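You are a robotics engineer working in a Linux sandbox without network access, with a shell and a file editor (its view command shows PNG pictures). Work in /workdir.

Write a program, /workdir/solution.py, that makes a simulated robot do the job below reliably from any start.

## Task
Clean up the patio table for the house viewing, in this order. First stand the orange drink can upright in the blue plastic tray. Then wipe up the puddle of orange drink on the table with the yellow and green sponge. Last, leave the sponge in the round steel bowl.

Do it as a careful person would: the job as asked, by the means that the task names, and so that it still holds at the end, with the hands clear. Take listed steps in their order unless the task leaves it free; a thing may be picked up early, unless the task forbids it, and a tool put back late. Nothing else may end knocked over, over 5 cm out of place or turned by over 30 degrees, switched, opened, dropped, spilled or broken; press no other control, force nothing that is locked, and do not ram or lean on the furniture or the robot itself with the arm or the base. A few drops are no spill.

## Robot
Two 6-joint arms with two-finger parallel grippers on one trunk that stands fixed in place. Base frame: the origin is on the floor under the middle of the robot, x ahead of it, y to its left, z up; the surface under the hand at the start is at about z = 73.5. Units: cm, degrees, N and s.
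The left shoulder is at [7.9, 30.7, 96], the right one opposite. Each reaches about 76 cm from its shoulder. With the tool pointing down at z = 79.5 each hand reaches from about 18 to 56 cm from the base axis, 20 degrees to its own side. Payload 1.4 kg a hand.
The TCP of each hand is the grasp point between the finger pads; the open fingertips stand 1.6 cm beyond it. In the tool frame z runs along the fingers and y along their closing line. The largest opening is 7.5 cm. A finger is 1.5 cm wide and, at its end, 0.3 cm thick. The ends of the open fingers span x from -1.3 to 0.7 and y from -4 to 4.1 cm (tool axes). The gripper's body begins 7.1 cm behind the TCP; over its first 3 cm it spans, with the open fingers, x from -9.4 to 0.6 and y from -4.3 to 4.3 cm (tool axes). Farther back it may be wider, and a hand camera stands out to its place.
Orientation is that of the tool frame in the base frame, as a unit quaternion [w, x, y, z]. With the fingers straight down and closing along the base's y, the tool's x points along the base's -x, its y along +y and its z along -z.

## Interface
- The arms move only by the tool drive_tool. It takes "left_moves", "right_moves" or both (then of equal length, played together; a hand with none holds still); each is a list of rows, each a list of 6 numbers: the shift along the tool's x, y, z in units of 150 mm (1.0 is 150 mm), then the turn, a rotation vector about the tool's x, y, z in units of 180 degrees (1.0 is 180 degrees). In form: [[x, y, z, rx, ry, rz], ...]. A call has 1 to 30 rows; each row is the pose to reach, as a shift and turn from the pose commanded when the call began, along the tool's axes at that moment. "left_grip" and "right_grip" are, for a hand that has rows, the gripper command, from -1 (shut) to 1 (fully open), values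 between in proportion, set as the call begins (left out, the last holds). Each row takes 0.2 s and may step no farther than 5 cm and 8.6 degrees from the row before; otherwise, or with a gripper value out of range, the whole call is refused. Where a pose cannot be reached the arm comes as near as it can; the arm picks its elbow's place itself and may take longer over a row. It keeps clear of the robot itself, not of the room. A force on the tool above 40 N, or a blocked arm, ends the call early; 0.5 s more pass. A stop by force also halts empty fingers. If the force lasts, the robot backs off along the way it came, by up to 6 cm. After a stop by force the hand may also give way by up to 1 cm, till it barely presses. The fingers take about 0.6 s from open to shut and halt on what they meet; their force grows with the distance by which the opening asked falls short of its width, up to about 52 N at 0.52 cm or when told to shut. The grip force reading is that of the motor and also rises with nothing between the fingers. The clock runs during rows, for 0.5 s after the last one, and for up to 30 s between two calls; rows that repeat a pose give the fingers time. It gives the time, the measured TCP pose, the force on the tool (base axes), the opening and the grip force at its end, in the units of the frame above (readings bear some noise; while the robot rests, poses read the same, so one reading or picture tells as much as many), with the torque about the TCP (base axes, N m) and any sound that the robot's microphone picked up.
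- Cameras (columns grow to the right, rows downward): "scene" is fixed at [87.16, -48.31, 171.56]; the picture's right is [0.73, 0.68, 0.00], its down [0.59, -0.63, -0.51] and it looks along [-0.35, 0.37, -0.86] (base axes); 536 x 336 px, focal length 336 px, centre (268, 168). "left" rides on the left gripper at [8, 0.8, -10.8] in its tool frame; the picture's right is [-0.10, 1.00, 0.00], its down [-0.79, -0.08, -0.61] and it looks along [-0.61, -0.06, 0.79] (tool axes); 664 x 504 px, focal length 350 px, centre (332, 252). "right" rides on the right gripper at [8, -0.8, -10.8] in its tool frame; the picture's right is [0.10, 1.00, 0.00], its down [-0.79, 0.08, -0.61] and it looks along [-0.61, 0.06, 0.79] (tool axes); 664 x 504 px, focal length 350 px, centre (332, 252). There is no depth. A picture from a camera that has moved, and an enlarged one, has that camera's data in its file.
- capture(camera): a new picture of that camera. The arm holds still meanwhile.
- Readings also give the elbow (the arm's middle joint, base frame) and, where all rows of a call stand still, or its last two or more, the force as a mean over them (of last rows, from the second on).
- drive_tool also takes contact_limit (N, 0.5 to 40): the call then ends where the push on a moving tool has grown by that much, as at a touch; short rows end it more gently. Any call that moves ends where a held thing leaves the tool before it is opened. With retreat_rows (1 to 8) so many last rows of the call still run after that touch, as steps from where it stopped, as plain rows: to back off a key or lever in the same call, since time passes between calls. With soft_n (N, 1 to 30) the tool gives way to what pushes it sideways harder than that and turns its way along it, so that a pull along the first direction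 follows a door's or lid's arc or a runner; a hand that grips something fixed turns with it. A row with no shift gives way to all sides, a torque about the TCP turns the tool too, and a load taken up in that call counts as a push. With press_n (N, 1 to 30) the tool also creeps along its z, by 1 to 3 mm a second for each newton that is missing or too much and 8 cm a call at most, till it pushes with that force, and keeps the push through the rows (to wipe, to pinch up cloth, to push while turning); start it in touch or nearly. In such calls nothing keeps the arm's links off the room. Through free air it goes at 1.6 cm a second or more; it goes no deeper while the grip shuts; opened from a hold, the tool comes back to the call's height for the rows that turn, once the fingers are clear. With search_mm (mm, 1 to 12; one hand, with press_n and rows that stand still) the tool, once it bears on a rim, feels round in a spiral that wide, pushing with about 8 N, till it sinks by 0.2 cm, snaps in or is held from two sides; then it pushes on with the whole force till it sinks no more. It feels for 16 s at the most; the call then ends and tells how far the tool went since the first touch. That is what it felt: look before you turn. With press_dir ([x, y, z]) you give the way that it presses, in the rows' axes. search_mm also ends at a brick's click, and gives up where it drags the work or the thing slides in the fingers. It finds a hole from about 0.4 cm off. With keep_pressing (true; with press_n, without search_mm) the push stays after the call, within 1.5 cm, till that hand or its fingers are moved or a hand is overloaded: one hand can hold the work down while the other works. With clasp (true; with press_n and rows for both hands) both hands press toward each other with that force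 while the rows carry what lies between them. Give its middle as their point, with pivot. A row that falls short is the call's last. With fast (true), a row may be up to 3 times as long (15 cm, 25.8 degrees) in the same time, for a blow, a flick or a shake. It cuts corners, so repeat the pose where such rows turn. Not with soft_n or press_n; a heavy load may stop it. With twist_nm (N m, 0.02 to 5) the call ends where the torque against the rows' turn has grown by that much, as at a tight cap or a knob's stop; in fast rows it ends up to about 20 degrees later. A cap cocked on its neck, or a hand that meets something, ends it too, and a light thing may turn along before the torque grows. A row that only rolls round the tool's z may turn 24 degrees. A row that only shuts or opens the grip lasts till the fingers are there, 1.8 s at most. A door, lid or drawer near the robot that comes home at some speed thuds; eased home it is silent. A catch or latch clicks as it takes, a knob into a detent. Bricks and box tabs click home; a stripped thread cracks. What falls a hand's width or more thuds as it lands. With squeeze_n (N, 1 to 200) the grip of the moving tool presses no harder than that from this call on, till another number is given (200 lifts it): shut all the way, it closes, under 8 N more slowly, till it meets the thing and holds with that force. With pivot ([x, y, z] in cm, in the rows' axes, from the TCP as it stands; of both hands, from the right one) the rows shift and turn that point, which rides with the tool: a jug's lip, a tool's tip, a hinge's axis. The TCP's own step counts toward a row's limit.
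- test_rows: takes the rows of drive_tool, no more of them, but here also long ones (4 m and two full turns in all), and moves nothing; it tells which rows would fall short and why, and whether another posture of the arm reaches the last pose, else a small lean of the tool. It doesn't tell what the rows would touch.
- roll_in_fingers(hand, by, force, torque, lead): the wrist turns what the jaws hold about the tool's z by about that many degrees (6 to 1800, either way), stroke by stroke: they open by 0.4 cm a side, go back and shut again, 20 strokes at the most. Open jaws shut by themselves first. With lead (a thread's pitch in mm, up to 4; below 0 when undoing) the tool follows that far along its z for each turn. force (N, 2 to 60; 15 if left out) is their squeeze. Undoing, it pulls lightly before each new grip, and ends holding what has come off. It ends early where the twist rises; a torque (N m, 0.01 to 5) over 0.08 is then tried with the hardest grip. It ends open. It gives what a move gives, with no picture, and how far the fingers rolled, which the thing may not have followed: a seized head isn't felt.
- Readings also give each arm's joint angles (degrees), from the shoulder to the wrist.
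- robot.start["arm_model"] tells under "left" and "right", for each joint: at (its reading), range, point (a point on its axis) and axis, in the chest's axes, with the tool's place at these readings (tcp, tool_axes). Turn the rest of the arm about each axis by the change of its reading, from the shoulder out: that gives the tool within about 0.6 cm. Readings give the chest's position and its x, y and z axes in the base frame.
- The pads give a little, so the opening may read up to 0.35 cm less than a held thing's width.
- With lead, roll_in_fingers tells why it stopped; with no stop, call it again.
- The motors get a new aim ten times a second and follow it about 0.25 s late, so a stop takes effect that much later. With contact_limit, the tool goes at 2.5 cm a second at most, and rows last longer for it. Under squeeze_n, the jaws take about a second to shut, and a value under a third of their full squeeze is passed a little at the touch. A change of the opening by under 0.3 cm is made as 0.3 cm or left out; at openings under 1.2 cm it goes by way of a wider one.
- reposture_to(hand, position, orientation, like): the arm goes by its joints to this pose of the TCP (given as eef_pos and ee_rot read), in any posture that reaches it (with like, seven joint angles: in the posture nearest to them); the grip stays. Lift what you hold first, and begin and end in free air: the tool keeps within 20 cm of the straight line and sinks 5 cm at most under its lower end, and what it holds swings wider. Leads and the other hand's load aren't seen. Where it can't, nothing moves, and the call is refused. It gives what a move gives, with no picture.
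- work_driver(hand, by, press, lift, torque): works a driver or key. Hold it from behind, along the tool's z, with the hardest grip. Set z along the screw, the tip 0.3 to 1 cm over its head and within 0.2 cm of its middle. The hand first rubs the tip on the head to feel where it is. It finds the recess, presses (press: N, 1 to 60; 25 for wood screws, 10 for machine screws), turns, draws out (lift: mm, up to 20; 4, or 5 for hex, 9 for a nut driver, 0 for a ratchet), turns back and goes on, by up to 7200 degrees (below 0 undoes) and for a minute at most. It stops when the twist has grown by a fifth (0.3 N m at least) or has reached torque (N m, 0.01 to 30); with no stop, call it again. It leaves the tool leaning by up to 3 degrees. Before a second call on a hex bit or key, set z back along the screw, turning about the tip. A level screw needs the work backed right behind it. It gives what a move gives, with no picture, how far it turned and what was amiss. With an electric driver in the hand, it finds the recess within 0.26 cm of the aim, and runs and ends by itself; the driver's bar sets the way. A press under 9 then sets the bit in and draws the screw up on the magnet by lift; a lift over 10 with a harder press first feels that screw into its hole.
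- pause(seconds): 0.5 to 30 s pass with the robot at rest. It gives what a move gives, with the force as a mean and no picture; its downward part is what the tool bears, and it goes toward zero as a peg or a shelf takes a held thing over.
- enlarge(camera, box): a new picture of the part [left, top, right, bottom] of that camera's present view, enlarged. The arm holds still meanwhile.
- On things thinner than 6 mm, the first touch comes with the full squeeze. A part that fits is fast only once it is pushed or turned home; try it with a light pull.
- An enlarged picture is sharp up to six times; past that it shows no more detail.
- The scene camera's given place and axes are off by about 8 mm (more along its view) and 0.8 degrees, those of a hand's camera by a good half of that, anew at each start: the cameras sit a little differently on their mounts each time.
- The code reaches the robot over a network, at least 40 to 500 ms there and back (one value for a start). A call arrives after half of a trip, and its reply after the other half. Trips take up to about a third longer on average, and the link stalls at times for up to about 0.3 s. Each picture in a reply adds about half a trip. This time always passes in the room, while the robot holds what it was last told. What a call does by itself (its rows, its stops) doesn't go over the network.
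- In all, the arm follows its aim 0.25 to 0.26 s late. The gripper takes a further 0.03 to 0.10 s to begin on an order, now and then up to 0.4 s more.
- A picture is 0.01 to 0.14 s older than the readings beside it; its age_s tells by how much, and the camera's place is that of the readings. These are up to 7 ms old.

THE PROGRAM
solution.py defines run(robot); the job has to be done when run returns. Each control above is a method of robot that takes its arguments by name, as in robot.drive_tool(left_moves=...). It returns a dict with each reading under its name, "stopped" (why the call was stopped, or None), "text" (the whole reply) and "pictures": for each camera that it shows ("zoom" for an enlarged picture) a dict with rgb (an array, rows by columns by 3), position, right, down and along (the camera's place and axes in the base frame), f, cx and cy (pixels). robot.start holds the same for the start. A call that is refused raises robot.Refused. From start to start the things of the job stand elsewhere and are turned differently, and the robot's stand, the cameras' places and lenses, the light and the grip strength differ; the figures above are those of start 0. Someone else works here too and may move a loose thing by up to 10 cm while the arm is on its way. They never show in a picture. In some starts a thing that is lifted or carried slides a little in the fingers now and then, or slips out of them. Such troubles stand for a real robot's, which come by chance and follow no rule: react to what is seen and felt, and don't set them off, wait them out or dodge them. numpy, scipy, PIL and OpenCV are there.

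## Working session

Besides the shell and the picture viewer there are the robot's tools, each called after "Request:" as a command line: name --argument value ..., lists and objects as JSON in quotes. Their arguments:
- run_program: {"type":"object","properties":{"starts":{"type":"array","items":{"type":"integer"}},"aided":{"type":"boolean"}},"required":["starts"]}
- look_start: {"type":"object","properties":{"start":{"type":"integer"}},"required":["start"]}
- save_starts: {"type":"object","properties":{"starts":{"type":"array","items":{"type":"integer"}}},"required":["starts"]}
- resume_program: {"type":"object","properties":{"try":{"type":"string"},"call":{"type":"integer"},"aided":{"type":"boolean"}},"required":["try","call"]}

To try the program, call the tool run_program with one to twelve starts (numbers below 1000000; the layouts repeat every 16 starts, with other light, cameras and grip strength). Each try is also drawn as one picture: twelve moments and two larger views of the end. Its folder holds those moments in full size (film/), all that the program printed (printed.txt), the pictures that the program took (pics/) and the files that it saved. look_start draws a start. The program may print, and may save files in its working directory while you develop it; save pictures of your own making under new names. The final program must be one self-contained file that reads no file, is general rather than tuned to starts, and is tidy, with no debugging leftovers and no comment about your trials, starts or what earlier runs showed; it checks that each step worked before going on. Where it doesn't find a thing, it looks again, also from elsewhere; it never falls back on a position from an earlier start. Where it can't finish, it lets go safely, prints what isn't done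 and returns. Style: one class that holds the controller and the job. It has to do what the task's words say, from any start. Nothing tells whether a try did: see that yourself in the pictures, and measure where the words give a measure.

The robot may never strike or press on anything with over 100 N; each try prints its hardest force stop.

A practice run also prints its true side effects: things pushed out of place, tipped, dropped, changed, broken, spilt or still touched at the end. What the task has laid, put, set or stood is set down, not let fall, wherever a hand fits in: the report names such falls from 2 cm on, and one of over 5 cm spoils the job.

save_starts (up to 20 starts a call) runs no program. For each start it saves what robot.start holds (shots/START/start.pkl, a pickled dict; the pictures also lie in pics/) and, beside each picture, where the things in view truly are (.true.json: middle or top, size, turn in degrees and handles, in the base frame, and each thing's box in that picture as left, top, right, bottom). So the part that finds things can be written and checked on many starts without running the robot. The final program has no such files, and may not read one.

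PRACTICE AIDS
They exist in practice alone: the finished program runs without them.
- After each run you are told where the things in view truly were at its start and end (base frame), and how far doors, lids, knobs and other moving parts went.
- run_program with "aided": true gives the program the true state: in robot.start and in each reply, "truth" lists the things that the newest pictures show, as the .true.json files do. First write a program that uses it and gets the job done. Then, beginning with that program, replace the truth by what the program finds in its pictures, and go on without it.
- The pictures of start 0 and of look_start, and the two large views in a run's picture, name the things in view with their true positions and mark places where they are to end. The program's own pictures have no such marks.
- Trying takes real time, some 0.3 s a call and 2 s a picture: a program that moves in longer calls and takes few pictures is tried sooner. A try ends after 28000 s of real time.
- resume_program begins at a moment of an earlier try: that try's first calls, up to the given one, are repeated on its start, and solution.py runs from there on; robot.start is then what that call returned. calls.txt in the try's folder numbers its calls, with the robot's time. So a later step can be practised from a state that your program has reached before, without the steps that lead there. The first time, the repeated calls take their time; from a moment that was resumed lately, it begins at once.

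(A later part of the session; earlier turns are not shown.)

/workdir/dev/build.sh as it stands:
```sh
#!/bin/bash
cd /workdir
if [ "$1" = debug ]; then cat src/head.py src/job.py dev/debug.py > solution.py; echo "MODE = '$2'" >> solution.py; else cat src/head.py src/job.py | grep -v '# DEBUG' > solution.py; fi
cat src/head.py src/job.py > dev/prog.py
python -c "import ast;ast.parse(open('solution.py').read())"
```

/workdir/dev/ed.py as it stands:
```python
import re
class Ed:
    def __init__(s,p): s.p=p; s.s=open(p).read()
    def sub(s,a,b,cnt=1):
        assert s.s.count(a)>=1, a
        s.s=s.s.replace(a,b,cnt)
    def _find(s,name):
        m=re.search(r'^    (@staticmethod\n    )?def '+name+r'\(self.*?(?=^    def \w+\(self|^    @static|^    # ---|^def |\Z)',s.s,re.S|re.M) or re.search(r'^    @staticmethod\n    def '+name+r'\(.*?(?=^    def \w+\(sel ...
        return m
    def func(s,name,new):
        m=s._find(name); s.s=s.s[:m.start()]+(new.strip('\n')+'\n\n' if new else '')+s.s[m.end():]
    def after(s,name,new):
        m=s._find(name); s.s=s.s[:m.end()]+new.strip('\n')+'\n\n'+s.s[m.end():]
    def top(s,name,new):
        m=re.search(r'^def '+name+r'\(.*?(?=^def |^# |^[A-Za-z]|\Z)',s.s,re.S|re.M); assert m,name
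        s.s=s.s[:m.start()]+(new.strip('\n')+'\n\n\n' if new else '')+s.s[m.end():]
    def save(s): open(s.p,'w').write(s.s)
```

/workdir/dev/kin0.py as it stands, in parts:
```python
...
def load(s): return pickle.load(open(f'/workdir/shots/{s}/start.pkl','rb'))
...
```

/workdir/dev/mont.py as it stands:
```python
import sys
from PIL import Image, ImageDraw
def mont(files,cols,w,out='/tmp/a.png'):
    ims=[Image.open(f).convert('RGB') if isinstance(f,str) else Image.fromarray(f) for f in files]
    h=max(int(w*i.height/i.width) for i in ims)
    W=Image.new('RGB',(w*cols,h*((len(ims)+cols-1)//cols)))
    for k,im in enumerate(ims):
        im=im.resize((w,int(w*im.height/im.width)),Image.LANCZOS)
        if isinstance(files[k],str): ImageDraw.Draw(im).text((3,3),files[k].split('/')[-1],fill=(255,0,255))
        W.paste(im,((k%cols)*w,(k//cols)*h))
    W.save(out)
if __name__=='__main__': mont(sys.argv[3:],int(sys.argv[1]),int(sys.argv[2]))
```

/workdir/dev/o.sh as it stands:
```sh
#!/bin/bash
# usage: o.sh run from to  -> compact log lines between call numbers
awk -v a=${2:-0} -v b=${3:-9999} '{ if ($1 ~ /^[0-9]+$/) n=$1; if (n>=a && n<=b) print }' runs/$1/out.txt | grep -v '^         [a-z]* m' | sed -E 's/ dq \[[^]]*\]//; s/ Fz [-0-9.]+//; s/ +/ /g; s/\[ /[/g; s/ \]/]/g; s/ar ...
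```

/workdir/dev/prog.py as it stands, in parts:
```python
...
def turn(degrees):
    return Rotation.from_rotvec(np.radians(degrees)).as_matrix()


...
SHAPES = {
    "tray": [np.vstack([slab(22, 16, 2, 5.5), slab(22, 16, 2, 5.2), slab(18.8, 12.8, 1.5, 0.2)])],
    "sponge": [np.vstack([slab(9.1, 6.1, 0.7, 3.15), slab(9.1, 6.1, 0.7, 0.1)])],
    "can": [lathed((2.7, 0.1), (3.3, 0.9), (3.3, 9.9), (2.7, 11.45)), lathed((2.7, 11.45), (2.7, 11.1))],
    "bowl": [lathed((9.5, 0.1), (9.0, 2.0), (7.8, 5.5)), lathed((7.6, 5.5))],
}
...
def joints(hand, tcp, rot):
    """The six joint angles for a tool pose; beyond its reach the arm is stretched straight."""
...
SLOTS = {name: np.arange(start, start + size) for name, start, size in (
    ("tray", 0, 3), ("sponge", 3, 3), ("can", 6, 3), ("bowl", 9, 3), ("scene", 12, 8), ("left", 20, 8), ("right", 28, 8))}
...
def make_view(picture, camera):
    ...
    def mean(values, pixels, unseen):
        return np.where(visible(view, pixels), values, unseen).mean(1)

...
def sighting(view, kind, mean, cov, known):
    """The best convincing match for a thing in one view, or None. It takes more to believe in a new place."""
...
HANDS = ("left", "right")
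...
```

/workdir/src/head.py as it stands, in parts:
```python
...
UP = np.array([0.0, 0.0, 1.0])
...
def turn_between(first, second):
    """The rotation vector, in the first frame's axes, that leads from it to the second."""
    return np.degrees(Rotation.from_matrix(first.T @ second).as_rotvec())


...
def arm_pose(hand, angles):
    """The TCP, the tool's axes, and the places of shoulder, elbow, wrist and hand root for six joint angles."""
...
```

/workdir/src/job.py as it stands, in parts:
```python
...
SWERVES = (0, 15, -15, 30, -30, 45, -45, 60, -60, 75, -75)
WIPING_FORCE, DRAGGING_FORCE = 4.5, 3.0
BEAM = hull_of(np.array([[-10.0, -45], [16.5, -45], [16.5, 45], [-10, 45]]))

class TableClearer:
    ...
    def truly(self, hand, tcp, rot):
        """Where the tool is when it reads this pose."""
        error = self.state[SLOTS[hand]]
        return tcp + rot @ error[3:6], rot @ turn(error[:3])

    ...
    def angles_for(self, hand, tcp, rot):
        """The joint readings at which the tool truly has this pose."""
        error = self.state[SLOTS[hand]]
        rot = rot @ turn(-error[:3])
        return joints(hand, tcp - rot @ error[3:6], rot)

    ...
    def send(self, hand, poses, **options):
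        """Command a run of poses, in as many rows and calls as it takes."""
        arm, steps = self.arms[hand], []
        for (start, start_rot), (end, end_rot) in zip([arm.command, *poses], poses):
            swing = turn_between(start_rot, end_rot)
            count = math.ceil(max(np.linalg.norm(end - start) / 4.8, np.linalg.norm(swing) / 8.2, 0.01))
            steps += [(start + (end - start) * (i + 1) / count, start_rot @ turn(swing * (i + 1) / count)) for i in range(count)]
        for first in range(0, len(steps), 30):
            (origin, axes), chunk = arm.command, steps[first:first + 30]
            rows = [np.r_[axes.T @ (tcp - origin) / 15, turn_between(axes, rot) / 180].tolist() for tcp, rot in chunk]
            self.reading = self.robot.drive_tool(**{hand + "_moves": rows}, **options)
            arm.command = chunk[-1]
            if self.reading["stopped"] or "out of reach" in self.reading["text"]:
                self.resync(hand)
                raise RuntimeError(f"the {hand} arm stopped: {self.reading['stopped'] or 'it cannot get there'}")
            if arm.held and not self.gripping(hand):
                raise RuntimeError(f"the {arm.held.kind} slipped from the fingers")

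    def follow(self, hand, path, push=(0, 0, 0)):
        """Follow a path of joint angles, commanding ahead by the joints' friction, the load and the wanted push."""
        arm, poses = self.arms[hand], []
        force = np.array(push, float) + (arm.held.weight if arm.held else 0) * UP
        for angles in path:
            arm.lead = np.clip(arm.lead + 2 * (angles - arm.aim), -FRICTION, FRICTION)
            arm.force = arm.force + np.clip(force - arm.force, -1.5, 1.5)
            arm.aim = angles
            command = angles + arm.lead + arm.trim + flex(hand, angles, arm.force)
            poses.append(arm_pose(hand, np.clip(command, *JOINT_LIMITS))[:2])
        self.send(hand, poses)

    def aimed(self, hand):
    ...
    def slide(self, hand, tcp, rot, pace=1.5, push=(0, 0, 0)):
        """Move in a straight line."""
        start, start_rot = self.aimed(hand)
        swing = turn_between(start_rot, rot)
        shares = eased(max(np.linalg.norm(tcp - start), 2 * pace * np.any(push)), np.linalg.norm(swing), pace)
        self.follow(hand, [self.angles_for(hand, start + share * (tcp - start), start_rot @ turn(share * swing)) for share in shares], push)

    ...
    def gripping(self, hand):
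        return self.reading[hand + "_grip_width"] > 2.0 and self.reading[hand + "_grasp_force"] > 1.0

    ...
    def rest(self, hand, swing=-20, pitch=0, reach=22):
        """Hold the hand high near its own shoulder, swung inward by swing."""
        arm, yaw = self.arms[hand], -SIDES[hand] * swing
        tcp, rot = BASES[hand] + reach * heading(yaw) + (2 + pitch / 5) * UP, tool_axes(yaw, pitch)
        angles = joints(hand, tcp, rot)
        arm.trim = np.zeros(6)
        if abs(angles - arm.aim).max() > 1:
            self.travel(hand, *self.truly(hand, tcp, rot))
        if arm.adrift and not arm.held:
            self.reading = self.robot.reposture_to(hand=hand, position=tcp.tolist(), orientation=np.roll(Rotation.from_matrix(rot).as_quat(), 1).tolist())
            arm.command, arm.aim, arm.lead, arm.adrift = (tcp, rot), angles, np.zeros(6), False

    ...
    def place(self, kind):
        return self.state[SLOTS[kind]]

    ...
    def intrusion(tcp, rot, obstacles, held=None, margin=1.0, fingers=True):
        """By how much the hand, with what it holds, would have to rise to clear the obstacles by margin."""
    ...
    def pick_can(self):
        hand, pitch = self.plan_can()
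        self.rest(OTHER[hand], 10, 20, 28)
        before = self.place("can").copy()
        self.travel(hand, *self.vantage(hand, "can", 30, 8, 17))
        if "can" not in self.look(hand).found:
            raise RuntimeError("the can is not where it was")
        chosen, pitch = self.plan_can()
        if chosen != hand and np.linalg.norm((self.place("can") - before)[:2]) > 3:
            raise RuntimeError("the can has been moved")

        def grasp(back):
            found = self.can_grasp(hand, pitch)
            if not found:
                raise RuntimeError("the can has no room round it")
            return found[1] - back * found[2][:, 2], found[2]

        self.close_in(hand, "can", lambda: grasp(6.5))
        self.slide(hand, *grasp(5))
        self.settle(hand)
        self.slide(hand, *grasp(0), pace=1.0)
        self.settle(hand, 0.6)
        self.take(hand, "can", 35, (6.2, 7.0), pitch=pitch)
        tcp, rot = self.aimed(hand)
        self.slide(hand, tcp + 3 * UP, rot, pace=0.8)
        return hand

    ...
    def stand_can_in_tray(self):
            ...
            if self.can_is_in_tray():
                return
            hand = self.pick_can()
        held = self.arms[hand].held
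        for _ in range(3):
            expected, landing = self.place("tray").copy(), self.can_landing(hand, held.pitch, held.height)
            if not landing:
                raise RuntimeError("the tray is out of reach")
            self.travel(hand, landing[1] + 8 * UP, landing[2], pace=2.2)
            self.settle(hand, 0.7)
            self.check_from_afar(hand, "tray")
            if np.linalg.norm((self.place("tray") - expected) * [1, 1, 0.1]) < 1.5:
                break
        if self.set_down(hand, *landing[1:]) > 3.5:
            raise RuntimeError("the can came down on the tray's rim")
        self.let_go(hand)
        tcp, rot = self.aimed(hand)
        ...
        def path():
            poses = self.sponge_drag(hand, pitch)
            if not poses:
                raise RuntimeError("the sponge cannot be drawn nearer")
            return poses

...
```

```bash
cd /workdir
python - <<'EOF'
import sys;sys.path.insert(0,'dev')
from ed import Ed
e=Ed('src/job.py')
e.sub('''            if arm.held and not self.gripping(hand):
                raise RuntimeError(f"the {arm.held.kind} slipped from the fingers")
''','''            if arm.held and not self.gripping(hand):
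                self.reading = self.robot.pause(seconds=0.5)
                if not self.gripping(hand):
                    raise RuntimeError(f"the {arm.held.kind} slipped from the fingers")
''')
e.sub('''            arm.force = arm.force + np.clip(''','''            arm.trim = arm.trim * np.exp(-abs(angles - arm.aim) / 6)
            arm.force = arm.force + np.clip(''')
e.sub("        self.send(hand, poses)\n","        self.send(hand, poses + poses[-1:])\n")
e.func('travel','''
    def travel(self, hand, tcp, rot, pace=3.0, hover=False):
        """Swing the arm to a pose, rising over whatever is in the way. With hover it doesn't come down at the end."""
        arm, obstacles = self.arms[hand], self.obstacles()
        start, goal = arm.aim, self.angles_for(hand, tcp, rot)
        way = [self.truly(hand, *arm_pose(hand, start + share * (goal - start))[:2]) for share in np.linspace(0, 1, 41)]
        way = [(np.r_[place[:2], z], axes) for (place, axes), z in zip(way, np.linspace(way[0][0][2], tcp[2], 41))]
        marks = mileage(way)
        lifts = np.array([self.intrusion(*pose, obstacles, arm.held, margin=2.2 if arm.held else 1.6) for pose in way])
        lifts = np.maximum((lifts - abs(marks - marks[:, None])).max(1), 0)
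        way = [way[0], *((place + lift * UP, axes) for (place, axes), lift in zip(way, lifts)), *way[-1:] * (not hover)]
        angles = np.array([self.angles_for(hand, *pose) for pose in way])
        marks = np.r_[0, np.cumsum(np.maximum(np.diff(mileage(way)), abs(np.diff(angles, axis=0)[:, 1:3]).max(1) / 1.3) + 1e-6)]
        stops = marks[-1] * eased(marks[-1], 0, pace)
        self.follow(hand, np.array([np.interp(stops, marks, joint) for joint in angles.T]).T)
''')
e.sub('''        self.slide(hand, tcp + 3 * UP, rot, pace=0.8)
        return hand''','''        self.slide(hand, tcp + CARRY_HEIGHT * UP, rot, pace=0.6)
        return hand''')
e.sub("self.travel(hand, landing[1] + 8 * UP, landing[2], pace=2.2)","self.travel(hand, landing[1] + CARRY_HEIGHT * UP, landing[2], pace=1.3, hover=True)")
e.sub("WIPING_FORCE, DRAGGING_FORCE = 4.5, 3.0","WIPING_FORCE, DRAGGING_FORCE = 4.5, 3.0\nCARRY_HEIGHT = 2.5")
e.sub("        arm.trim = np.zeros(6)\n        if abs","        if abs")
e.sub("arm.command, arm.aim, arm.lead, arm.adrift = (tcp, rot), angles, np.zeros(6), False","arm.command, arm.aim, arm.lead, arm.trim, arm.adrift = (tcp, rot), angles, np.zeros(6), np.zeros(6), False")
e.save()
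e=Ed('src/head.py')
e.top('eased','''
def mileage(poses):
    """The way gone at each of a run of poses; a turn counts as a shift of 1 cm for each 2.2 degrees."""
    steps = [max(np.linalg.norm(b[0] - a[0]), np.linalg.norm(turn_between(a[1], b[1])) / 2.2) for a, b in zip(poses, poses[1:])]
    return np.r_[0, np.cumsum(steps)]


def eased(distance, degrees, pace):
    """Fractions of a move, one a row, that start and end gently."""
    count = math.ceil(1.4 * max(distance / pace, degrees / (2.2 * pace), 0.01))
    even = np.arange(1, count + 1) / count
    return 0.3 * even + 0.7 * (1 - np.cos(np.pi * even)) / 2
''')
e.save()
EOF
dev/build.sh debug can
```

```text
(no output)
```

Request:
run_program --starts '[0,2,4,5,6,8,9,10,11,12,13,14]' --aided true

```text
start 0: the program ran to its end; ended at 68 s after 32 calls; force stops 0; side effects: sponge was laid on the spill, not wiped over it; picture: runs/015_start0/film.png
truly, at the start (base frame, cm): drink can middle [62.2, 8.8, 79.3], turned 50.0 degrees; blue plastic tray middle [80.5, -25.0, 76.2], turned -132.0 degrees; sponge middle [47.9, -29.6, 75.1]; dog bowl middle [35.6, -10.4, 76.2], turned -129.0 degrees
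truly, at the end (base frame, cm): drink can middle [78.7, -25.0, 79.6], turned 3.0 degrees; blue plastic tray middle [80.5, -25.0, 76.2], turned -132.0 degrees; sponge middle [47.9, -29.6, 75.1]; dog bowl middle [35.6, -10.4, 76.2], turned -129.0 degrees
truly, parts that move: drink can ring pull turns from 0 (shut) to 100 (open) degrees: -0 at the start, -0 to -0 on the way, -0 at the end

start 2: the program ran to its end; ended at 175 s after 94 calls; force stops 0; side effects: sponge was laid on the spill, not wiped over it; picture: runs/015_start2/film.png
truly, at the start (base frame, cm): drink can middle [41.4, 10.0, 79.3], turned -93.0 degrees; blue plastic tray middle [64.6, 37.4, 76.2], turned -78.0 degrees; sponge middle [72.3, 12.9, 75.1]; dog bowl middle [62.2, -9.9, 76.2], turned -135.0 degrees; drink can ring pull middle [41.9, 9.9, 84.9], turned to -0.0 degrees (shut 0.0, open 100.0)
truly, at the end (base frame, cm): drink can middle [63.6, 36.6, 79.6], turned -67.0 degrees; blue plastic tray middle [64.6, 37.4, 76.2], turned -78.0 degrees; sponge middle [72.3, 12.9, 75.1]; dog bowl middle [62.2, -9.9, 76.2], turned -135.0 degrees; drink can ring pull middle [64.2, 36.8, 85.3], turned to -0.0 degrees (shut 0.0, open 100.0)
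truly, parts that move: drink can ring pull turns from 0 (shut) to 100 (open) degrees: -0 at the start, -0 to -0 on the way, -0 at the end
stand can in tray: the fingers missed the can
stand can in tray: the fingers missed the can
stand can in tray: the left arm stopped: stopped in row 6 (left hand): the held thing left the tool; the commanded pose is now the measured one

start 4: the program ran to its end; ended at 106 s after 50 calls; force stops 0; side effects: sponge was laid on the spill, not wiped over it; picture: runs/015_start4/film.png
truly, at the start (base frame, cm): drink can middle [51.1, 5.0, 79.3], turned 64.0 degrees; blue plastic tray middle [78.3, 6.0, 76.2], turned 18.0 degrees; sponge middle [66.6, -27.4, 75.1]; dog bowl middle [34.3, -26.7, 76.2], turned 100.0 degrees; drink can ring pull middle [50.6, 5.2, 84.9], turned to -0.0 degrees (shut 0.0, open 100.0)
truly, at the end (base frame, cm): drink can middle [75.8, 6.1, 79.6], turned 75.0 degrees; blue plastic tray middle [78.3, 6.0, 76.2], turned 18.0 degrees; sponge middle [66.6, -27.4, 75.1]; dog bowl middle [34.3, -26.7, 76.2], turned 100.0 degrees
truly, parts that move: drink can ring pull turns from 0 (shut) to 100 (open) degrees: -0 at the start, -0 to -0 on the way, -0 at the end
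stand can in tray: the left arm stopped: stopped in row 2 (left hand): the arm was blocked; the commanded pose is now the measured one

start 5: the program ran to its end; ended at 72 s after 34 calls; force stops 0; side effects: sponge was laid on the spill, not wiped over it; picture: runs/015_start5/film.png
truly, at the start (base frame, cm): drink can middle [42.3, 29.8, 79.3], turned -179.0 degrees; blue plastic tray middle [65.8, 34.2, 76.2], turned 5.0 degrees; sponge middle [67.7, 1.9, 75.1]; dog bowl middle [56.5, -10.1, 76.2], turned -133.0 degrees; drink can ring pull middle [42.4, 29.2, 84.9], turned to -0.0 degrees (shut 0.0, open 100.0)
truly, at the end (base frame, cm): drink can middle [65.9, 33.9, 79.6], turned -174.0 degrees; blue plastic tray middle [65.8, 34.2, 76.2], turned 5.0 degrees; sponge middle [67.7, 1.9, 75.1]; dog bowl middle [56.5, -10.1, 76.2], turned -133.0 degrees; drink can ring pull middle [65.9, 33.3, 85.3], turned to -0.0 degrees (shut 0.0, open 100.0)
truly, parts that move: drink can ring pull turns from 0 (shut) to 100 (open) degrees: -0 at the start, -0 to -0 on the way, -0 at the end

start 6: the program ran to its end; ended at 106 s after 52 calls; force stops 0; side effects: sponge was laid on the spill, not wiped over it; picture: runs/015_start6/film.png
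truly, at the start (base frame, cm): drink can middle [51.4, 4.1, 79.3], turned -105.0 degrees; blue plastic tray middle [66.5, 16.6, 76.2], turned 95.0 degrees; sponge middle [53.6, -25.8, 75.1]; dog bowl middle [37.0, -26.0, 76.2], turned 180.0 degrees; drink can ring pull middle [52.0, 3.9, 84.9], turned to -0.0 degrees (shut 0.0, open 100.0)
truly, at the end (base frame, cm): drink can middle [65.5, 17.0, 79.6], turned -89.0 degrees; blue plastic tray middle [66.5, 16.6, 76.2], turned 95.0 degrees; sponge middle [53.6, -25.8, 75.1]; dog bowl middle [37.0, -26.0, 76.2], turned 180.0 degrees
truly, parts that move: drink can ring pull turns from 0 (shut) to 100 (open) degrees: -0 at the start, -0 to -0 on the way, -0 at the end
stand can in tray: the fingers missed the can

start 8: the program ran to its end; ended at 71 s after 34 calls; force stops 0; side effects: sponge was laid on the spill, not wiped over it; picture: runs/015_start8/film.png
truly, at the start (base frame, cm): drink can middle [49.5, 12.1, 79.3], turned -89.0 degrees; blue plastic tray middle [75.7, 8.2, 76.2], turned 143.0 degrees; sponge middle [68.0, -31.7, 75.1]; dog bowl middle [41.4, -26.8, 76.2], turned 177.0 degrees; drink can ring pull middle [50.1, 12.1, 84.9], turned to -0.0 degrees (shut 0.0, open 100.0)
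truly, at the end (base frame, cm): drink can middle [72.9, 8.6, 79.6], turned -83.0 degrees; blue plastic tray middle [75.7, 8.2, 76.2], turned 143.0 degrees; sponge middle [68.0, -31.7, 75.1]; dog bowl middle [41.4, -26.8, 76.2], turned 177.0 degrees
truly, parts that move: drink can ring pull turns from 0 (shut) to 100 (open) degrees: -0 at the start, -0 to -0 on the way, -0 at the end

start 9: the program ran to its end; ended at 68 s after 34 calls; force stops 0; side effects: sponge was laid on the spill, not wiped over it; picture: runs/015_start9/film.png
truly, at the start (base frame, cm): drink can middle [47.8, 15.2, 79.3], turned 11.0 degrees; blue plastic tray middle [68.2, 9.9, 76.2], turned 69.0 degrees; sponge middle [63.7, -14.7, 75.1]; dog bowl middle [37.0, -26.0, 76.2], turned 180.0 degrees; drink can ring pull middle [47.7, 15.7, 84.9], turned to -0.0 degrees (shut 0.0, open 100.0)
truly, at the end (base frame, cm): drink can middle [67.2, 9.5, 79.6], turned 12.0 degrees; blue plastic tray middle [68.2, 9.9, 76.2], turned 69.0 degrees; sponge middle [63.7, -14.7, 75.1]; dog bowl middle [37.0, -26.0, 76.2], turned 180.0 degrees
truly, parts that move: drink can ring pull turns from 0 (shut) to 100 (open) degrees: -0 at the start, -0 to -0 on the way, -0 at the end

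start 10: the program ran to its end; ended at 72 s after 34 calls; force stops 0; side effects: sponge was laid on the spill, not wiped over it; picture: runs/015_start10/film.png
truly, at the start (base frame, cm): drink can middle [49.9, 5.7, 79.3], turned 151.0 degrees; blue plastic tray middle [75.7, -7.3, 76.2], turned 144.0 degrees; sponge middle [68.1, -31.1, 75.1]; dog bowl middle [38.2, -31.2, 76.2], turned 77.0 degrees; drink can ring pull middle [49.6, 5.2, 84.9], turned to -0.0 degrees (shut 0.0, open 100.0)
truly, at the end (base frame, cm): drink can middle [74.5, -7.1, 79.6], turned 130.0 degrees; blue plastic tray middle [75.7, -7.3, 76.2], turned 144.0 degrees; sponge middle [68.1, -31.1, 75.1]; dog bowl middle [38.2, -31.2, 76.2], turned 77.0 degrees
truly, parts that move: drink can ring pull turns from 0 (shut) to 100 (open) degrees: -0 at the start, -0 to -0 on the way, -0 at the end

start 11: the program ran to its end; ended at 106 s after 53 calls; force stops 0; side effects: sponge was laid on the spill, not wiped over it; picture: runs/015_start11/film.png
truly, at the start (base frame, cm): drink can middle [51.7, 2.8, 79.3], turned 58.0 degrees; blue plastic tray middle [71.5, 5.8, 76.2], turned 135.0 degrees; sponge middle [55.5, -35.4, 75.1]; dog bowl middle [37.0, -31.0, 76.2], turned 180.0 degrees; drink can ring pull middle [51.2, 3.1, 84.9], turned to -0.0 degrees (shut 0.0, open 100.0)
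truly, at the end (base frame, cm): drink can middle [69.2, 7.6, 79.6], turned 66.0 degrees; blue plastic tray middle [71.5, 5.8, 76.2], turned 135.0 degrees; sponge middle [55.5, -35.4, 75.1]; dog bowl middle [37.0, -31.0, 76.2], turned 180.0 degrees
truly, parts that move: drink can ring pull turns from 0 (shut) to 100 (open) degrees: -0 at the start, -0 to -0 on the way, -0 at the end
stand can in tray: the can is not where it was

start 12: the program ran to its end; ended at 110 s after 58 calls; force stops 0; side effects: sponge was laid on the spill, not wiped over it; picture: runs/015_start12/film.png
truly, at the start (base frame, cm): drink can middle [51.1, 17.1, 79.3], turned -82.0 degrees; blue plastic tray middle [75.1, 15.1, 76.2], turned -10.0 degrees; sponge middle [53.5, -21.6, 75.1]; dog bowl middle [37.0, -26.0, 76.2], turned 180.0 degrees
truly, at the end (base frame, cm): drink can middle [72.8, 15.2, 79.6], turned -55.0 degrees; blue plastic tray middle [75.1, 15.1, 76.2], turned -10.0 degrees; sponge middle [53.5, -21.6, 75.1]; dog bowl middle [37.0, -26.0, 76.2], turned 180.0 degrees
truly, parts that move: drink can ring pull turns from 0 (shut) to 100 (open) degrees: -0 at the start, -0 to -0 on the way, -0 at the end
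stand can in tray: the left arm stopped: stopped in row 5 (left hand): the held thing left the tool; the commanded pose is now the measured one

start 13: the program ran to its end; ended at 194 s after 89 calls; force stops 0; side effects: sponge was laid on the spill, not wiped over it; picture: runs/015_start13/film.png
truly, at the start (base frame, cm): drink can middle [47.5, 14.8, 79.3], turned 58.0 degrees; blue plastic tray middle [75.1, -0.1, 76.2], turned -115.0 degrees; sponge middle [58.9, -22.8, 75.1]; dog bowl middle [42.0, -31.0, 76.2], turned 180.0 degrees; drink can ring pull middle [47.0, 15.1, 84.9], turned to -0.0 degrees (shut 0.0, open 100.0)
truly, at the end (base frame, cm): drink can middle [72.6, -2.0, 79.6], turned 33.0 degrees; blue plastic tray middle [75.1, -0.1, 76.2], turned -115.0 degrees; sponge middle [58.9, -22.8, 75.1]; dog bowl middle [42.0, -31.0, 76.2], turned 180.0 degrees
truly, parts that move: drink can ring pull turns from 0 (shut) to 100 (open) degrees: -0 at the start, -0 to -0 on the way, -0 at the end
stand can in tray: the fingers missed the can
stand can in tray: the can is not where it was
stand can in tray: the fingers missed the can

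start 14: the program ran to its end; ended at 160 s after 68 calls; force stops 0; side effects: sponge was laid on the spill, not wiped over it; picture: runs/015_start14/film.png
truly, at the start (base frame, cm): drink can middle [60.7, 3.3, 79.3], turned 85.0 degrees; blue plastic tray middle [82.4, -16.2, 76.2], turned 97.0 degrees; sponge middle [75.6, -38.6, 75.1]; dog bowl middle [41.7, -33.8, 76.2], turned 90.0 degrees
truly, at the end (base frame, cm): drink can middle [60.7, 3.3, 79.3], turned 85.0 degrees; blue plastic tray middle [82.4, -16.2, 76.2], turned 97.0 degrees; sponge middle [75.6, -38.6, 75.1]; dog bowl middle [41.7, -33.8, 76.2], turned 90.0 degrees
truly, parts that move: drink can ring pull turns from 0 (shut) to 100 (open) degrees: -0 at the start, -0 to -0 on the way, -0 at the end
stand can in tray: the can is not where it was
stand can in tray: the can is not where it was
stand can in tray: no arm reaches both the can and the tray
stand can in tray: no arm reaches both the can and the tray
stand can in tray: the can is not where it was
Not done: stand can in tray, <lambda>, <lambda>.
```

```bash
cd /workdir && cat > dev/m.sh <<'EOF'
#!/bin/bash
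# usage: m.sh run [before] -> lines before each mishap
dev/o.sh $1 | grep -v -E 'WET|PLAN|^ *$' | sed -E 's/ cam \[.*//; s/(pick_can|pick_sponge)\///; s/(bowl|sponge|tray):\[[^]]*\](e\[[^]]*\])? ?//g' | grep -B${2:-5} -E '^[a-zA-Z<]' | cut -c1-${W:-150}
EOF
chmod +x dev/m.sh; for s in 2 4 6 12; do echo "== $s"; dev/m.sh 015_start$s 6; done
```

```text
== 2
 15 t29 l close_in/travel at [44.7 7.4 86.2] err [0.1 -0. 0.1] g 7.51 0.1
 16 LOOK left 0.6s can:[47.6 5.7 11.1]e[1.3 -0.5]
 17 t31 l slide at [44.6 7.5 84.6] err [-0.3 0.2 -0.3] g 7.51 0.0
 18 t33 l slide at [47.8 5.6 81.4] err [0.2 -0.1 0.3] g 7.51 0.0
 19 t35 l take/set_fingers at [48. 5.4 81.4] err [0.4 -0.3 0.3] g 6.1 32.9
 20 t36 l take at [48. 5.4 81.4] err [0.4 -0.3 0.3] g 6.1 33.4
stand can in tray: the fingers missed the can
--
 34 t63 l close_in/travel at [42.7 8.7 85.8] err [-0.3 0.1 -0.3] g 7.51 0.0
 35 LOOK left 0.1s can:[46.7 6.4 15.3]e[0.6 0.5]
 36 t65 l slide at [44. 8. 85.] err [0.1 0. 0.1] g 7.51 0.1
 37 t67 l slide at [46.9 6.2 81.3] err [0.2 -0.1 0.2] g 7.51 0.1
 38 t69 l take/set_fingers at [47. 6.2 81.3] err [0.3 -0.2 0.2] g 6.18 33.6
 39 t70 l take at [47. 6.2 81.3] err [0.3 -0.2 0.2] g 6.18 32.8
stand can in tray: the fingers missed the can
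--
 56 t101 l slide at [46.6 6.2 81.2] err [0.2 -0.2 0.1] g 7.47 0.1
 57 t102 l take/set_fingers at [46.7 6.2 81.3] err [0.3 -0.3 0.2] g 6.33 32.8
 58 t104 l take at [46.7 6.2 81.3] err [0.3 -0.3 0.2] g 6.33 32.0
 59 t106 l slide at [46.6 6.3 83.7] err [0.2 -0.1 0.1] g 6.33 32.4 held [-0.9 -0.5 -2.2] 1.0
 !! 60 ['stopped in row 6 (left hand): the held thing left the tool; the commanded pose is now the measured one']
 60 t109 l travel at [50.2 6.9 85.8] err [-0. 0. 0.] g 0.93 0.0 held [-2.8 -0.4 -6.5] 0.0
stand can in tray: the left arm stopped: stopped in row 6 (left hand): the held thing left the tool; the commanded pose is now the measured one
== 4
 20 t38 l slide at [51.2 4.6 83.8] err [0.3 -0.1 0.2] g 6.36 33.4 held [-0. 0.4 -2.1] 0.0
 23 t56 l travel at [74.9 5.6 89.5] err [0.2 -0.1 0.9] g 6.36 33.9 held [-0. 0.6 -2.3] 1.0
 24 t57 l settle at [74.9 5.7 89.4] err [0.2 -0.1 0.7] g 6.36 34.0 held [-0. 0.6 -2.3] 0.0
 25 t58 l settle at [74.5 5.9 87.7] err [-0.2 0.1 -1.] g 6.36 34.6 held [-0. 0.6 -2.2] 1.0
 !! 26 ['stops so far: 1', 'stopped in row 2 (left hand): the arm was blocked; the commanded pose is now the measured one']
 26 t60 l settle at [73.6 6.1 85.8] err [0. -0. 0.] g 6.36 34.3 held [-0.1 0.7 -2.1] 5.0
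stand can in tray: the left arm stopped: stopped in row 2 (left hand): the arm was blocked; the commanded pose is now the measured one
== 6
 13 t25 l close_in/travel at [47.9 7.1 85.6] err [-0.2 0.2 -0.1] g 7.5 0.3
 14 LOOK left 0.4s can:[52.4 4.4 5.4]e[1. 0.3]
 15 t27 l slide at [49.4 6.3 84.8] err [0.1 0.1 0.2] g 7.5 0.0
 16 t30 l slide at [52.8 4.3 81.4] err [0.3 -0.1 0.3] g 7.5 0.1
 17 t31 l take/set_fingers at [52.8 4.4 81.4] err [0.4 -0. 0.3] g 6.12 33.9
 18 t33 l take at [52.8 4.3 81.4] err [0.3 -0.1 0.3] g 6.12 34.6
stand can in tray: the fingers missed the can
== 12
 17 t28 l slide at [51.7 17. 81.2] err [0.1 -0. 0.1] g 7.51 0.1
 18 t29 l take/set_fingers at [51.7 17. 81.2] err [0.1 0. 0.1] g 6.21 31.8
 19 t30 l take at [51.7 17. 81.2] err [0.1 0. 0.1] g 6.21 32.9
 20 t32 l slide at [51.9 17. 83.8] err [0.3 -0. 0.2] g 6.21 32.6 held [-0.7 -0.4 -2.1] 0.0
 !! 21 ['stopped in row 5 (left hand): the held thing left the tool; the commanded pose is now the measured one']
 21 t34 l travel at [54. 16.4 86.] err [0. -0. 0.] g 3.21 0.0 held [-2.6 -0.5 -6.7] 0.0
stand can in tray: the left arm stopped: stopped in row 5 (left hand): the held thing left the tool; the commanded pose is now the measured one
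```

```bash
cd /workdir && cat > dev/lag.py <<'EOF'
import pickle,sys,numpy as np
sys.path.insert(0,'/workdir/dev')
from prog import *
np.set_printoptions(precision=1,suppress=True,linewidth=200)
def lags(run):
    L=pickle.load(open(f'/workdir/runs/{run}/log.pkl','rb'))['log'];cmd={};out=[]
    for i,(n,k,o) in enumerate(L,1):
        for h in HANDS:
            if h+'_ee_rot' not in o: continue
            w,x,y,z=o[h+'_ee_rot'];m=np.array(o[h+'_eef_pos']),Rotation.from_quat([x,y,z,w]).as_matrix()
            if n=='reposture_to' and k['hand']==h:
                w,x,y,z=k['orientation'];cmd[h]=np.array(k['position']),Rotation.from_quat([x,y,z,w]).as_matrix()
            elif h+'_moves' in k and h in cmd:
                r=np.array(k[h+'_moves'][-1]);p,R=cmd[h];cmd[h]=p+R@r[:3]*15,R@turn(r[3:]*180)
                out.append((i,h,len(k[h+'_moves']),cmd[h][0]-m[0],np.linalg.norm(turn_between(cmd[h][1],m[1])),joints(h,*cmd[h]),joints(h,*cmd[h])-joints(h,*m),o['stopped'],o[h+'_ft_force']))
                if o['stopped']: cmd[h]=m
    return out
if __name__=='__main__':
    for run in sys.argv[1:]:
        for i,h,n,d,a,q,dq,st,f in lags(run):
            if np.linalg.norm(d)>4.2: print(run,i,h[0],n,d,round(np.linalg.norm(d),1),round(a,1),q[1:4],dq[1:5],f,st and st[-70:-45])
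EOF
python dev/lag.py 015_start4 015_start0 015_start13 015_start10 013_start3; for s in 11 13 14; do echo "== $s"; dev/m.sh 015_start$s 3; done
```

```text
015_start4 26 l 2 [ 1.7 -0.5  6.8] 7.0 10.7 [69.5 39.1 -9.5] [-2.  -2.1 -6.6  0.2] [1.8, -0.8, -1.4] hand): the arm was blocke
015_start0 19 r 7 [0.9 0.6 5.2] 5.3 6.7 [ 60.2  72.6 -38.5] [-2.8 -0.7 -3.1  0.2] [4.7, 3.3, -5.7] None
015_start0 20 r 30 [1.  0.1 4.7] 4.8 7.2 [ 66.3  47.7 -19.2] [-1.2 -2.  -4.  -0.8] [3.3, 1.6, -3.8] None
015_start0 23 r 7 [ 1.2 -0.1  4.1] 4.3 7.0 [ 77.3  40.7 -22.9] [-0.4 -2.5 -4.1 -0.6] [-6.3, -0.5, -0.6] None
015_start13 75 r 7 [0.9 1.  4.7] 4.9 6.8 [ 45.2  97.5 -43.2] [-2.5 -1.1 -3.2  0.2] [2.2, 2.7, -6.2] None
015_start10 20 r 7 [1.  1.1 4.5] 4.7 6.6 [ 37.5 108.8 -45.4] [-2.5 -1.4 -2.7 -0.2] [0.5, 0.4, -6.5] None
== 11
 15 LOOK left 0.6s can:[55.4 1.4 -6.7]e[8.3 -6.]
 16 t29 l close_in/travel at [51. 4.1 85.] err [0.2 0.1 0.2] g 7.52 0.1
 17 LOOK left 0.6s
stand can in tray: the can is not where it was
== 13
 16 t32 r slide at [47.5 15.3 81.3] err [0.2 0.1 0.2] g 7.5 0.1
 17 t34 r take/set_fingers at [47.5 15.2 81.2] err [0.3 0. 0.1] g 6.16 32.0
 18 t35 r take at [47.5 15.2 81.2] err [0.2 0.1 0.1] g 6.16 31.5
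stand can in tray: the fingers missed the can
--
 34 t73 r close_in/settle at [42.5 10.3 82.9] err [-0.3 -0.3 -0.5] g 7.48 0.0
 35 t74 r close_in/settle at [42.9 10.7 83.5] err [0.1 0.1 0.2] g 7.48 0.1
 36 LOOK right 0.1s
stand can in tray: the can is not where it was
--
 52 t112 r slide at [46.9 15. 81.4] err [0.1 0.2 0.3] g 7.48 0.0
 53 t113 r take/set_fingers at [46.9 15. 81.4] err [0.1 0.1 0.3] g 6.16 31.6
 54 t114 r take at [46.9 15. 81.4] err [0.1 0.1 0.3] g 6.16 31.6
stand can in tray: the fingers missed the can
== 14
 12 LOOK right 0.5s can:[61.3 4.7 -3.8]e[0.6 1.4] 
 13 t27 r close_in/travel at [55.6 1.2 83.7] err [-0.3 -0.1 -0.2] g 7.5 0.1
 14 LOOK right 0.5s
stand can in tray: the can is not where it was
--
 25 LOOK right 0.7s can:[61.1 4.5 0.6]e[0.4 1.2] 
 26 t61 r close_in/travel at [55.4 1.2 83.6] err [-0.3 0.1 -0.3] g 7.5 0.1
 27 LOOK right 0.2s
stand can in tray: the can is not where it was
--
 36 t83 l rest/travel at [32.9 26. 101.9] err [-0.2 -0.1 0.1] g 7.5 0.0
 37 t88 r travel at [54.6 0. 91.] err [0.3 -0. 0.5] g 7.5 0.1
 38 LOOK right 0.2s can:[61.2 4.2 1.6]e[0.5 0.9] 
stand can in tray: no arm reaches both the can and the tray
--
 43 LOOK left 0.8s can:[61.1 4.2 2.7]e[0.4 0.9] 
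 44 t105 r recover/overviews/rest/travel at [32.5 -20. 103.] err [0.1 0. 0.4] g 7.5 0.1
 45 LOOK right 0.4s can:[61. 4.3 2.3]e[0.3 1.] 
stand can in tray: no arm reaches both the can and the tray
--
 56 t133 r close_in/travel at [55.2 0.9 83.5] err [-0.3 -0. -0.4] g 7.5 0.1
 57 t134 r close_in/settle at [55.3 0.8 83.6] err [-0.2 -0.1 -0.3] g 7.5 0.1
 58 LOOK right 0.2s
stand can in tray: the can is not where it was
--
 64 LOOK left 0.3s can:[60.9 4.2 3.2]e[0.2 0.9] 
 65 t153 r recover/overviews/rest/travel at [32.6 -19.8 102.7] err [0.3 -0. 0.4] g 7.5 0.1
 66 LOOK right 0.4s can:[60.9 4.2 2.8]e[0.2 0.9] 
Not done: stand can in tray, <lambda>, <lambda>.
```

```bash
cd /workdir && python - <<'EOF'
import sys;sys.path.insert(0,'dev')
from lag import *
for i,h,n,d,a,q,dq,st,f in lags('015_start4'):
    if 19<=i<=31: print(i,h[0],n,d,round(a,1),q[1:4],dq[1:5],f)
L=pickle.load(open('runs/015_start4/log.pkl','rb'))['log']
for i in (24,25,26): print(L[i-1][2]['t'],L[i-1][2]['left_joint angles'],np.array(L[i-1][1]['left_moves'])*[15,15,15,180,180,180])
EOF
grep -A1 -E '^ (14|27|58) LOOK' runs/015_start14/out.txt | grep ' m'; grep -A1 -E '^ (12|15|17) LOOK' runs/015_start11/out.txt | cut -c1-200;  grep -A1 -E '^ (36) LOOK' runs/015_start13/out.txt | grep ' m'; python dev/mont.py 3 420 runs/015_start14/v012*.jpg runs/015_start14/v014*.jpg runs/015_start13/v036*.jpg runs/015_start11/v012*.jpg runs/015_start11/v015*.jpg runs/015_start11/v017*.jpg
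```

```text
19 l 2 [ 0.1  0.  -0.3] 0.5 [ 40.4 125.5 -60.6] [ 0.4 -0.4  0.4  0. ] [-2.7, 1.5, 1.9]
20 l 7 [ 1.  -0.7  3.8] 6.7 [ 32.6 125.2 -59.8] [-2.1 -0.6 -4.   0. ] [1.1, -1.6, -5.2]
21 l 30 [ 1.1 -0.3  3.1] 5.5 [ 44.5  91.5 -37.4] [-0.6 -1.3 -3.6 -0.2] [-6.0, 3.2, -3.1]
22 l 30 [ 0.9 -0.1  3.8] 5.7 [ 65.4  46.7 -13.8] [-0.8 -1.9 -3.  -0.2] [-15.3, 5.8, -2.4]
23 l 13 [ 0.8 -0.1  3.6] 5.7 [69.5 38.4 -9.7] [-0.9 -1.2 -3.6  0.1] [-7.7, 2.7, -3.3]
24 l 2 [ 0.7 -0.1  2.9] 4.9 [69.7 39.2 -9.7] [-1.  -0.2 -3.7  0.1] [-2.3, 1.1, -2.1]
25 l 2 [ 0.9 -0.2  3.8] 5.8 [69.7 40.1 -9.8] [-1.2 -1.2 -3.4  0.1] [-15.4, 4.8, -2.1]
26 l 2 [ 1.7 -0.5  6.8] 10.7 [69.5 39.1 -9.5] [-2.  -2.1 -6.6  0.2] [1.8, -0.8, -1.4]
27 l 8 [ 0.3 -0.2  0.8] 0.7 [69.2 30.   8.5] [ 1.6 -4.4  2.1  0.1] [-11.7, 3.6, -3.4]
28 r 9 [-0.3  0.1 -0.2] 1.0 [ -1.1 107.2  76. ] [0.2 0.6 0.2 0.2] [-0.6, 2.2, 1.5]
30 r 12 [0.2 0.3 0.7] 1.1 [-2.5 96.8 64.1] [-0.2 -1.1  0.3  0. ] [-0.6, -0.6, -1.4]
56.8 [21.4, 70.6, 0.0, 39.5, -5.9, 95.3, -3.7] [[ 0.9 -0.  -0.  -0.3  1.   0.2]
 [ 0.9 -0.  -0.  -0.3  1.   0.2]]
58.0 [21.3, 70.8, 0.0, 41.3, -6.3, 95.3, -3.7] [[ 0.7 -0.1 -0.   0.   0.8  0.1]
 [ 0.7 -0.1 -0.   0.   0.8  0.1]]
59.7 [21.4, 71.5, 0.0, 41.0, -2.6, 95.2, -3.5] [[-1.   0.  -0.  -0.  -0.9 -0.2]
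 [-1.   0.  -0.  -0.  -0.9 -0.2]]
         can m0.56 a0.83 st3.4 sh0.85 mv1 sc0.71 [68.4 -0.6 11.9]
         can m0.64 a0.85 st14.1 sh1.00 mv1 sc0.68 [70.8  0.4 -3.4]
         can m0.72 a0.80 st23.1 sh1.01 mv0 sc0.81 [60.   3.2 -8.2]
 12 LOOK left 0.4s can:[ 47.8   7.8 -14.3]e[0.7 0.4] sponge:[ 55.6 -35.    2.8]e[0.1 0.4] tray:[ 71.8   5.9 -45.1]e[0.3 0.1] cam [ 0.2 -0.9 -2.   0.1  0.5 -0.9  0.9 -3.4]
         tray m0.88 a0.92 st1.0 sh0.91 mv0 sc1.24 [ 71.6   6.  135.4] | sponge m0.71 a0.76 st0.1 sh1.04 mv0 sc1.01 [ 55.3 -34.5   1.9] | can m0.95 a0.89 st1.5 sh0.76 mv1 sc1.14 [47.8  7.8 -2.5] | bowl
--
 15 LOOK left 0.6s can:[55.4  1.4 -6.7]e[ 8.3 -6. ] cam [ 0.3 -1.4 -2.1 -0.3  0.6 -1.   0.9 -3.3]
         can m0.91 a0.93 st1.8 sh1.02 mv1 sc1.11 [55.4  1.4  7.7]
--
 17 LOOK left 0.6s cam [ 0.3 -1.4 -2.1 -0.3  0.6 -1.   0.9 -3.3]
         can m0.67 a0.88 st8.4 sh0.57 mv1 sc0.79 [ 50.4   5.9 -20.6]
         can m0.80 a0.74 st29.4 sh1.01 mv0 sc0.80 [ 48.2  15.8 -28.9]
```

View /tmp/a.png

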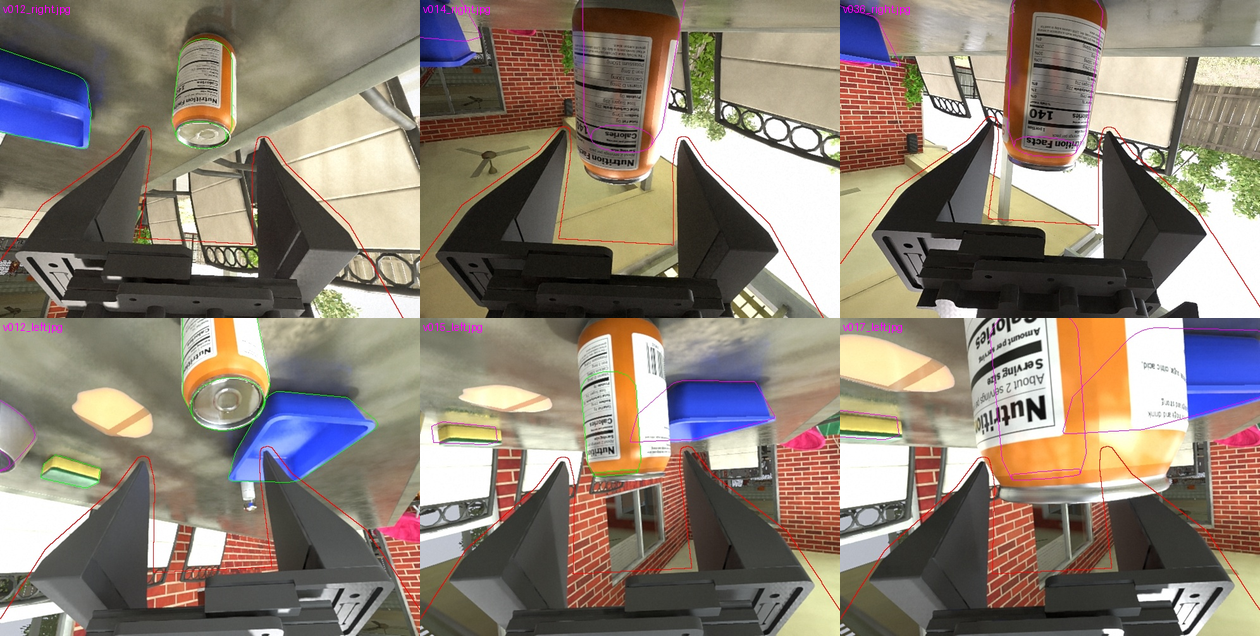

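```bash
cd /workdir && cat > solution.py <<'EOF'
import numpy as np
def run(robot):
    o=robot.start; z0=o['left_eef_pos'][2]; out=[]
    def go(dx,n,rep=0,ry=0):
        global t
        rows=[[dx*(i+1)/n/15,0,0,0,ry*(i+1)/n/180,0] for i in range(n)]; rows+=rows[-1:]*rep
        o=robot.drive_tool(left_moves=rows)
        out.append(f"{dx},{n},{rep}: t{o['t']} z{o['left_eef_pos'][2]-z0:.1f} F{o['left_ft_force'][0]:.0f} {(o['stopped'] or '')[11:50]}")
        return o['stopped']
    for a in [(0,1,3),(-1,1,1,-.9),(0,1,3),(-1,1,1,-.9),(1,1,1,.9),(1,1,1,.9),(-1,1,1,-.9),(-1,1,1,-.9),(2,1,1,1.8),(-2,1,1,-1.8),(0,1,8)]:
        if go(*a): break
    print('\n'.join(out))
EOF
sed -n 20,30p runs/015_start4/calls.txt | cut -c1-150
```

```text
20 38.5 s drive_tool
21 45.3 s drive_tool
22 52.1 s drive_tool
23 55.5 s drive_tool
24 56.8 s drive_tool
25 58.0 s drive_tool
26 59.7 s drive_tool
27 62.1 s drive_tool
28 64.7 s drive_tool
29 65.0 s capture
30 68.6 s drive_tool
```

Request:
resume_program --try "015_start4" --call 25 --aided true

```text
start 4: the program ran to its end; ended at 67 s after 6 calls; force stops 0; side effects: cold can is still touched; sponge was laid on the spill, not wiped over it; cold can does not stay where it was left; picture: runs/016_start4/film.png
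truly, at the start (base frame, cm): drink can middle [51.1, 5.0, 79.3], turned 64.0 degrees; blue plastic tray middle [78.3, 6.0, 76.2], turned 18.0 degrees; sponge middle [66.6, -27.4, 75.1]; dog bowl middle [34.3, -26.7, 76.2], turned 100.0 degrees; drink can ring pull middle [50.6, 5.2, 84.9], turned to -0.0 degrees (shut 0.0, open 100.0)
truly, at the end (base frame, cm): drink can middle [73.0, 7.0, 82.2], turned 74.0 degrees; blue plastic tray middle [78.3, 6.0, 76.2], turned 18.0 degrees; sponge middle [66.6, -27.4, 75.1]; dog bowl middle [34.3, -26.7, 76.2], turned 100.0 degrees; drink can ring pull middle [73.1, 7.0, 87.9], turned to -0.0 degrees (shut 0.0, open 100.0); salt shaker middle [90.0, -10.0, 77.9], turned 180.0 degrees
truly, parts that move: drink can ring pull turns from 0 (shut) to 100 (open) degrees: -0 at the start, -0 to -0 on the way, -0 at the end
0,1,3: t59.6 z0.0 F-10 
-1,1,1: t60.8 z1.1 F-10 
0,1,3: t62.4 z1.1 F-10 
-1,1,1: t63.6 z1.7 F-9 
1,1,1: t64.8 z0.9 F4 
1,1,1: t66.5 z-3.6 F1 row 2 (left hand): the arm was blocked;
```

```bash
cd /workdir
cat > dev/rv.py <<'EOF'
import sys,pickle,glob,time;sys.path.insert(0,'/workdir/dev')
from prog import *
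import prog
np.set_printoptions(precision=1,suppress=True,linewidth=200)
def views(run):
    return pickle.load(open(f'/workdir/runs/{run}/log.pkl','rb'))['views']
def mk(r):
    rgb=cv2.imdecode(r['raw'],1);m=r['meta']
    v=make_view(dict(rgb=rgb,position=m['origin'],right=m['axes'][0],down=m['axes'][1],along=m['axes'][2],f=m['f'],cx=m['centre'][0],cy=m['centre'][1]),m['camera'])
    v.hidden=cv2.imdecode(r['hidden'],0);v.pivot,v.frame=m['pivot'],m['frame'];v.notes=[];v.rgb=rgb;return v
def runs(*pats): return [p.split('/')[-2] for pat in pats for p in sorted(glob.glob(f'/workdir/runs/{pat}/log.pkl'))]
EOF
cat > dev/edges.py <<'EOF'
# collect edges of each logged hand view with the things at their true places
from rv import *
from multiprocessing import Pool
def one(run):
    out=[]
    for r in views(run):
        v=mk(r);T=r['truth'];mean=r['after'][0].copy();cov=r['before'][1].copy();E=[];ok=[]
        sl=SLOTS[v.camera];cov[sl,sl]+=(np.array([1.5,1.5,1,.6,.6,.6,0,0]))**2
        for k in SHAPES:
            if k in T and k in r['before'][2]|r['after'][1] and T[k][4]<5 and abs(T[k][3]-{'can':79.3,'tray':76.2,'bowl':76.2,'sponge':75.1}[k])<.4:
                m=mean.copy();m[SLOTS[k]]=T[k][:3];c=cov.copy();c[SLOTS[k]]=0;c[:,SLOTS[k]]=0;c[SLOTS[k],SLOTS[k]]=1
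                s=sighting(v,k,m,c,True)
                if s and not s.moved and s.score>1.0: E+=s.edges
        if E: out.append(dict(n=r['n'],meta={a:b for a,b in vars(v).items() if a not in('hsv','log','hidden','rgb')},edges=E,truth=T))
    return run,out
if __name__=='__main__':
    cv2.setNumThreads(1)
    with Pool(4) as p: D=dict(p.map(one,runs(*sys.argv[1:])))
    pickle.dump(D,open('/tmp/edges.pkl','wb'));print({k:len(v) for k,v in D.items()})
EOF
nproc; cd dev && time OMP_NUM_THREADS=1 OPENBLAS_NUM_THREADS=1 python edges.py '01[345]_*'
```

```text
2
{'013_start1': 13, '013_start15': 28, '013_start3': 13, '014_start14': 7, '014_start15': 9, '014_start5': 3, '014_start7': 7, '015_start0': 7, '015_start10': 7, '015_start11': 12, '015_start12': 12, '015_start13': 21, '015_start14': 22, '015_start2': 23, '015_start4': 10, '015_start5': 7, '015_start6': 12, '015_start8': 7, '015_start9': 7}
real	0m34.394s
user	1m2.914s
sys	0m0.405s
```

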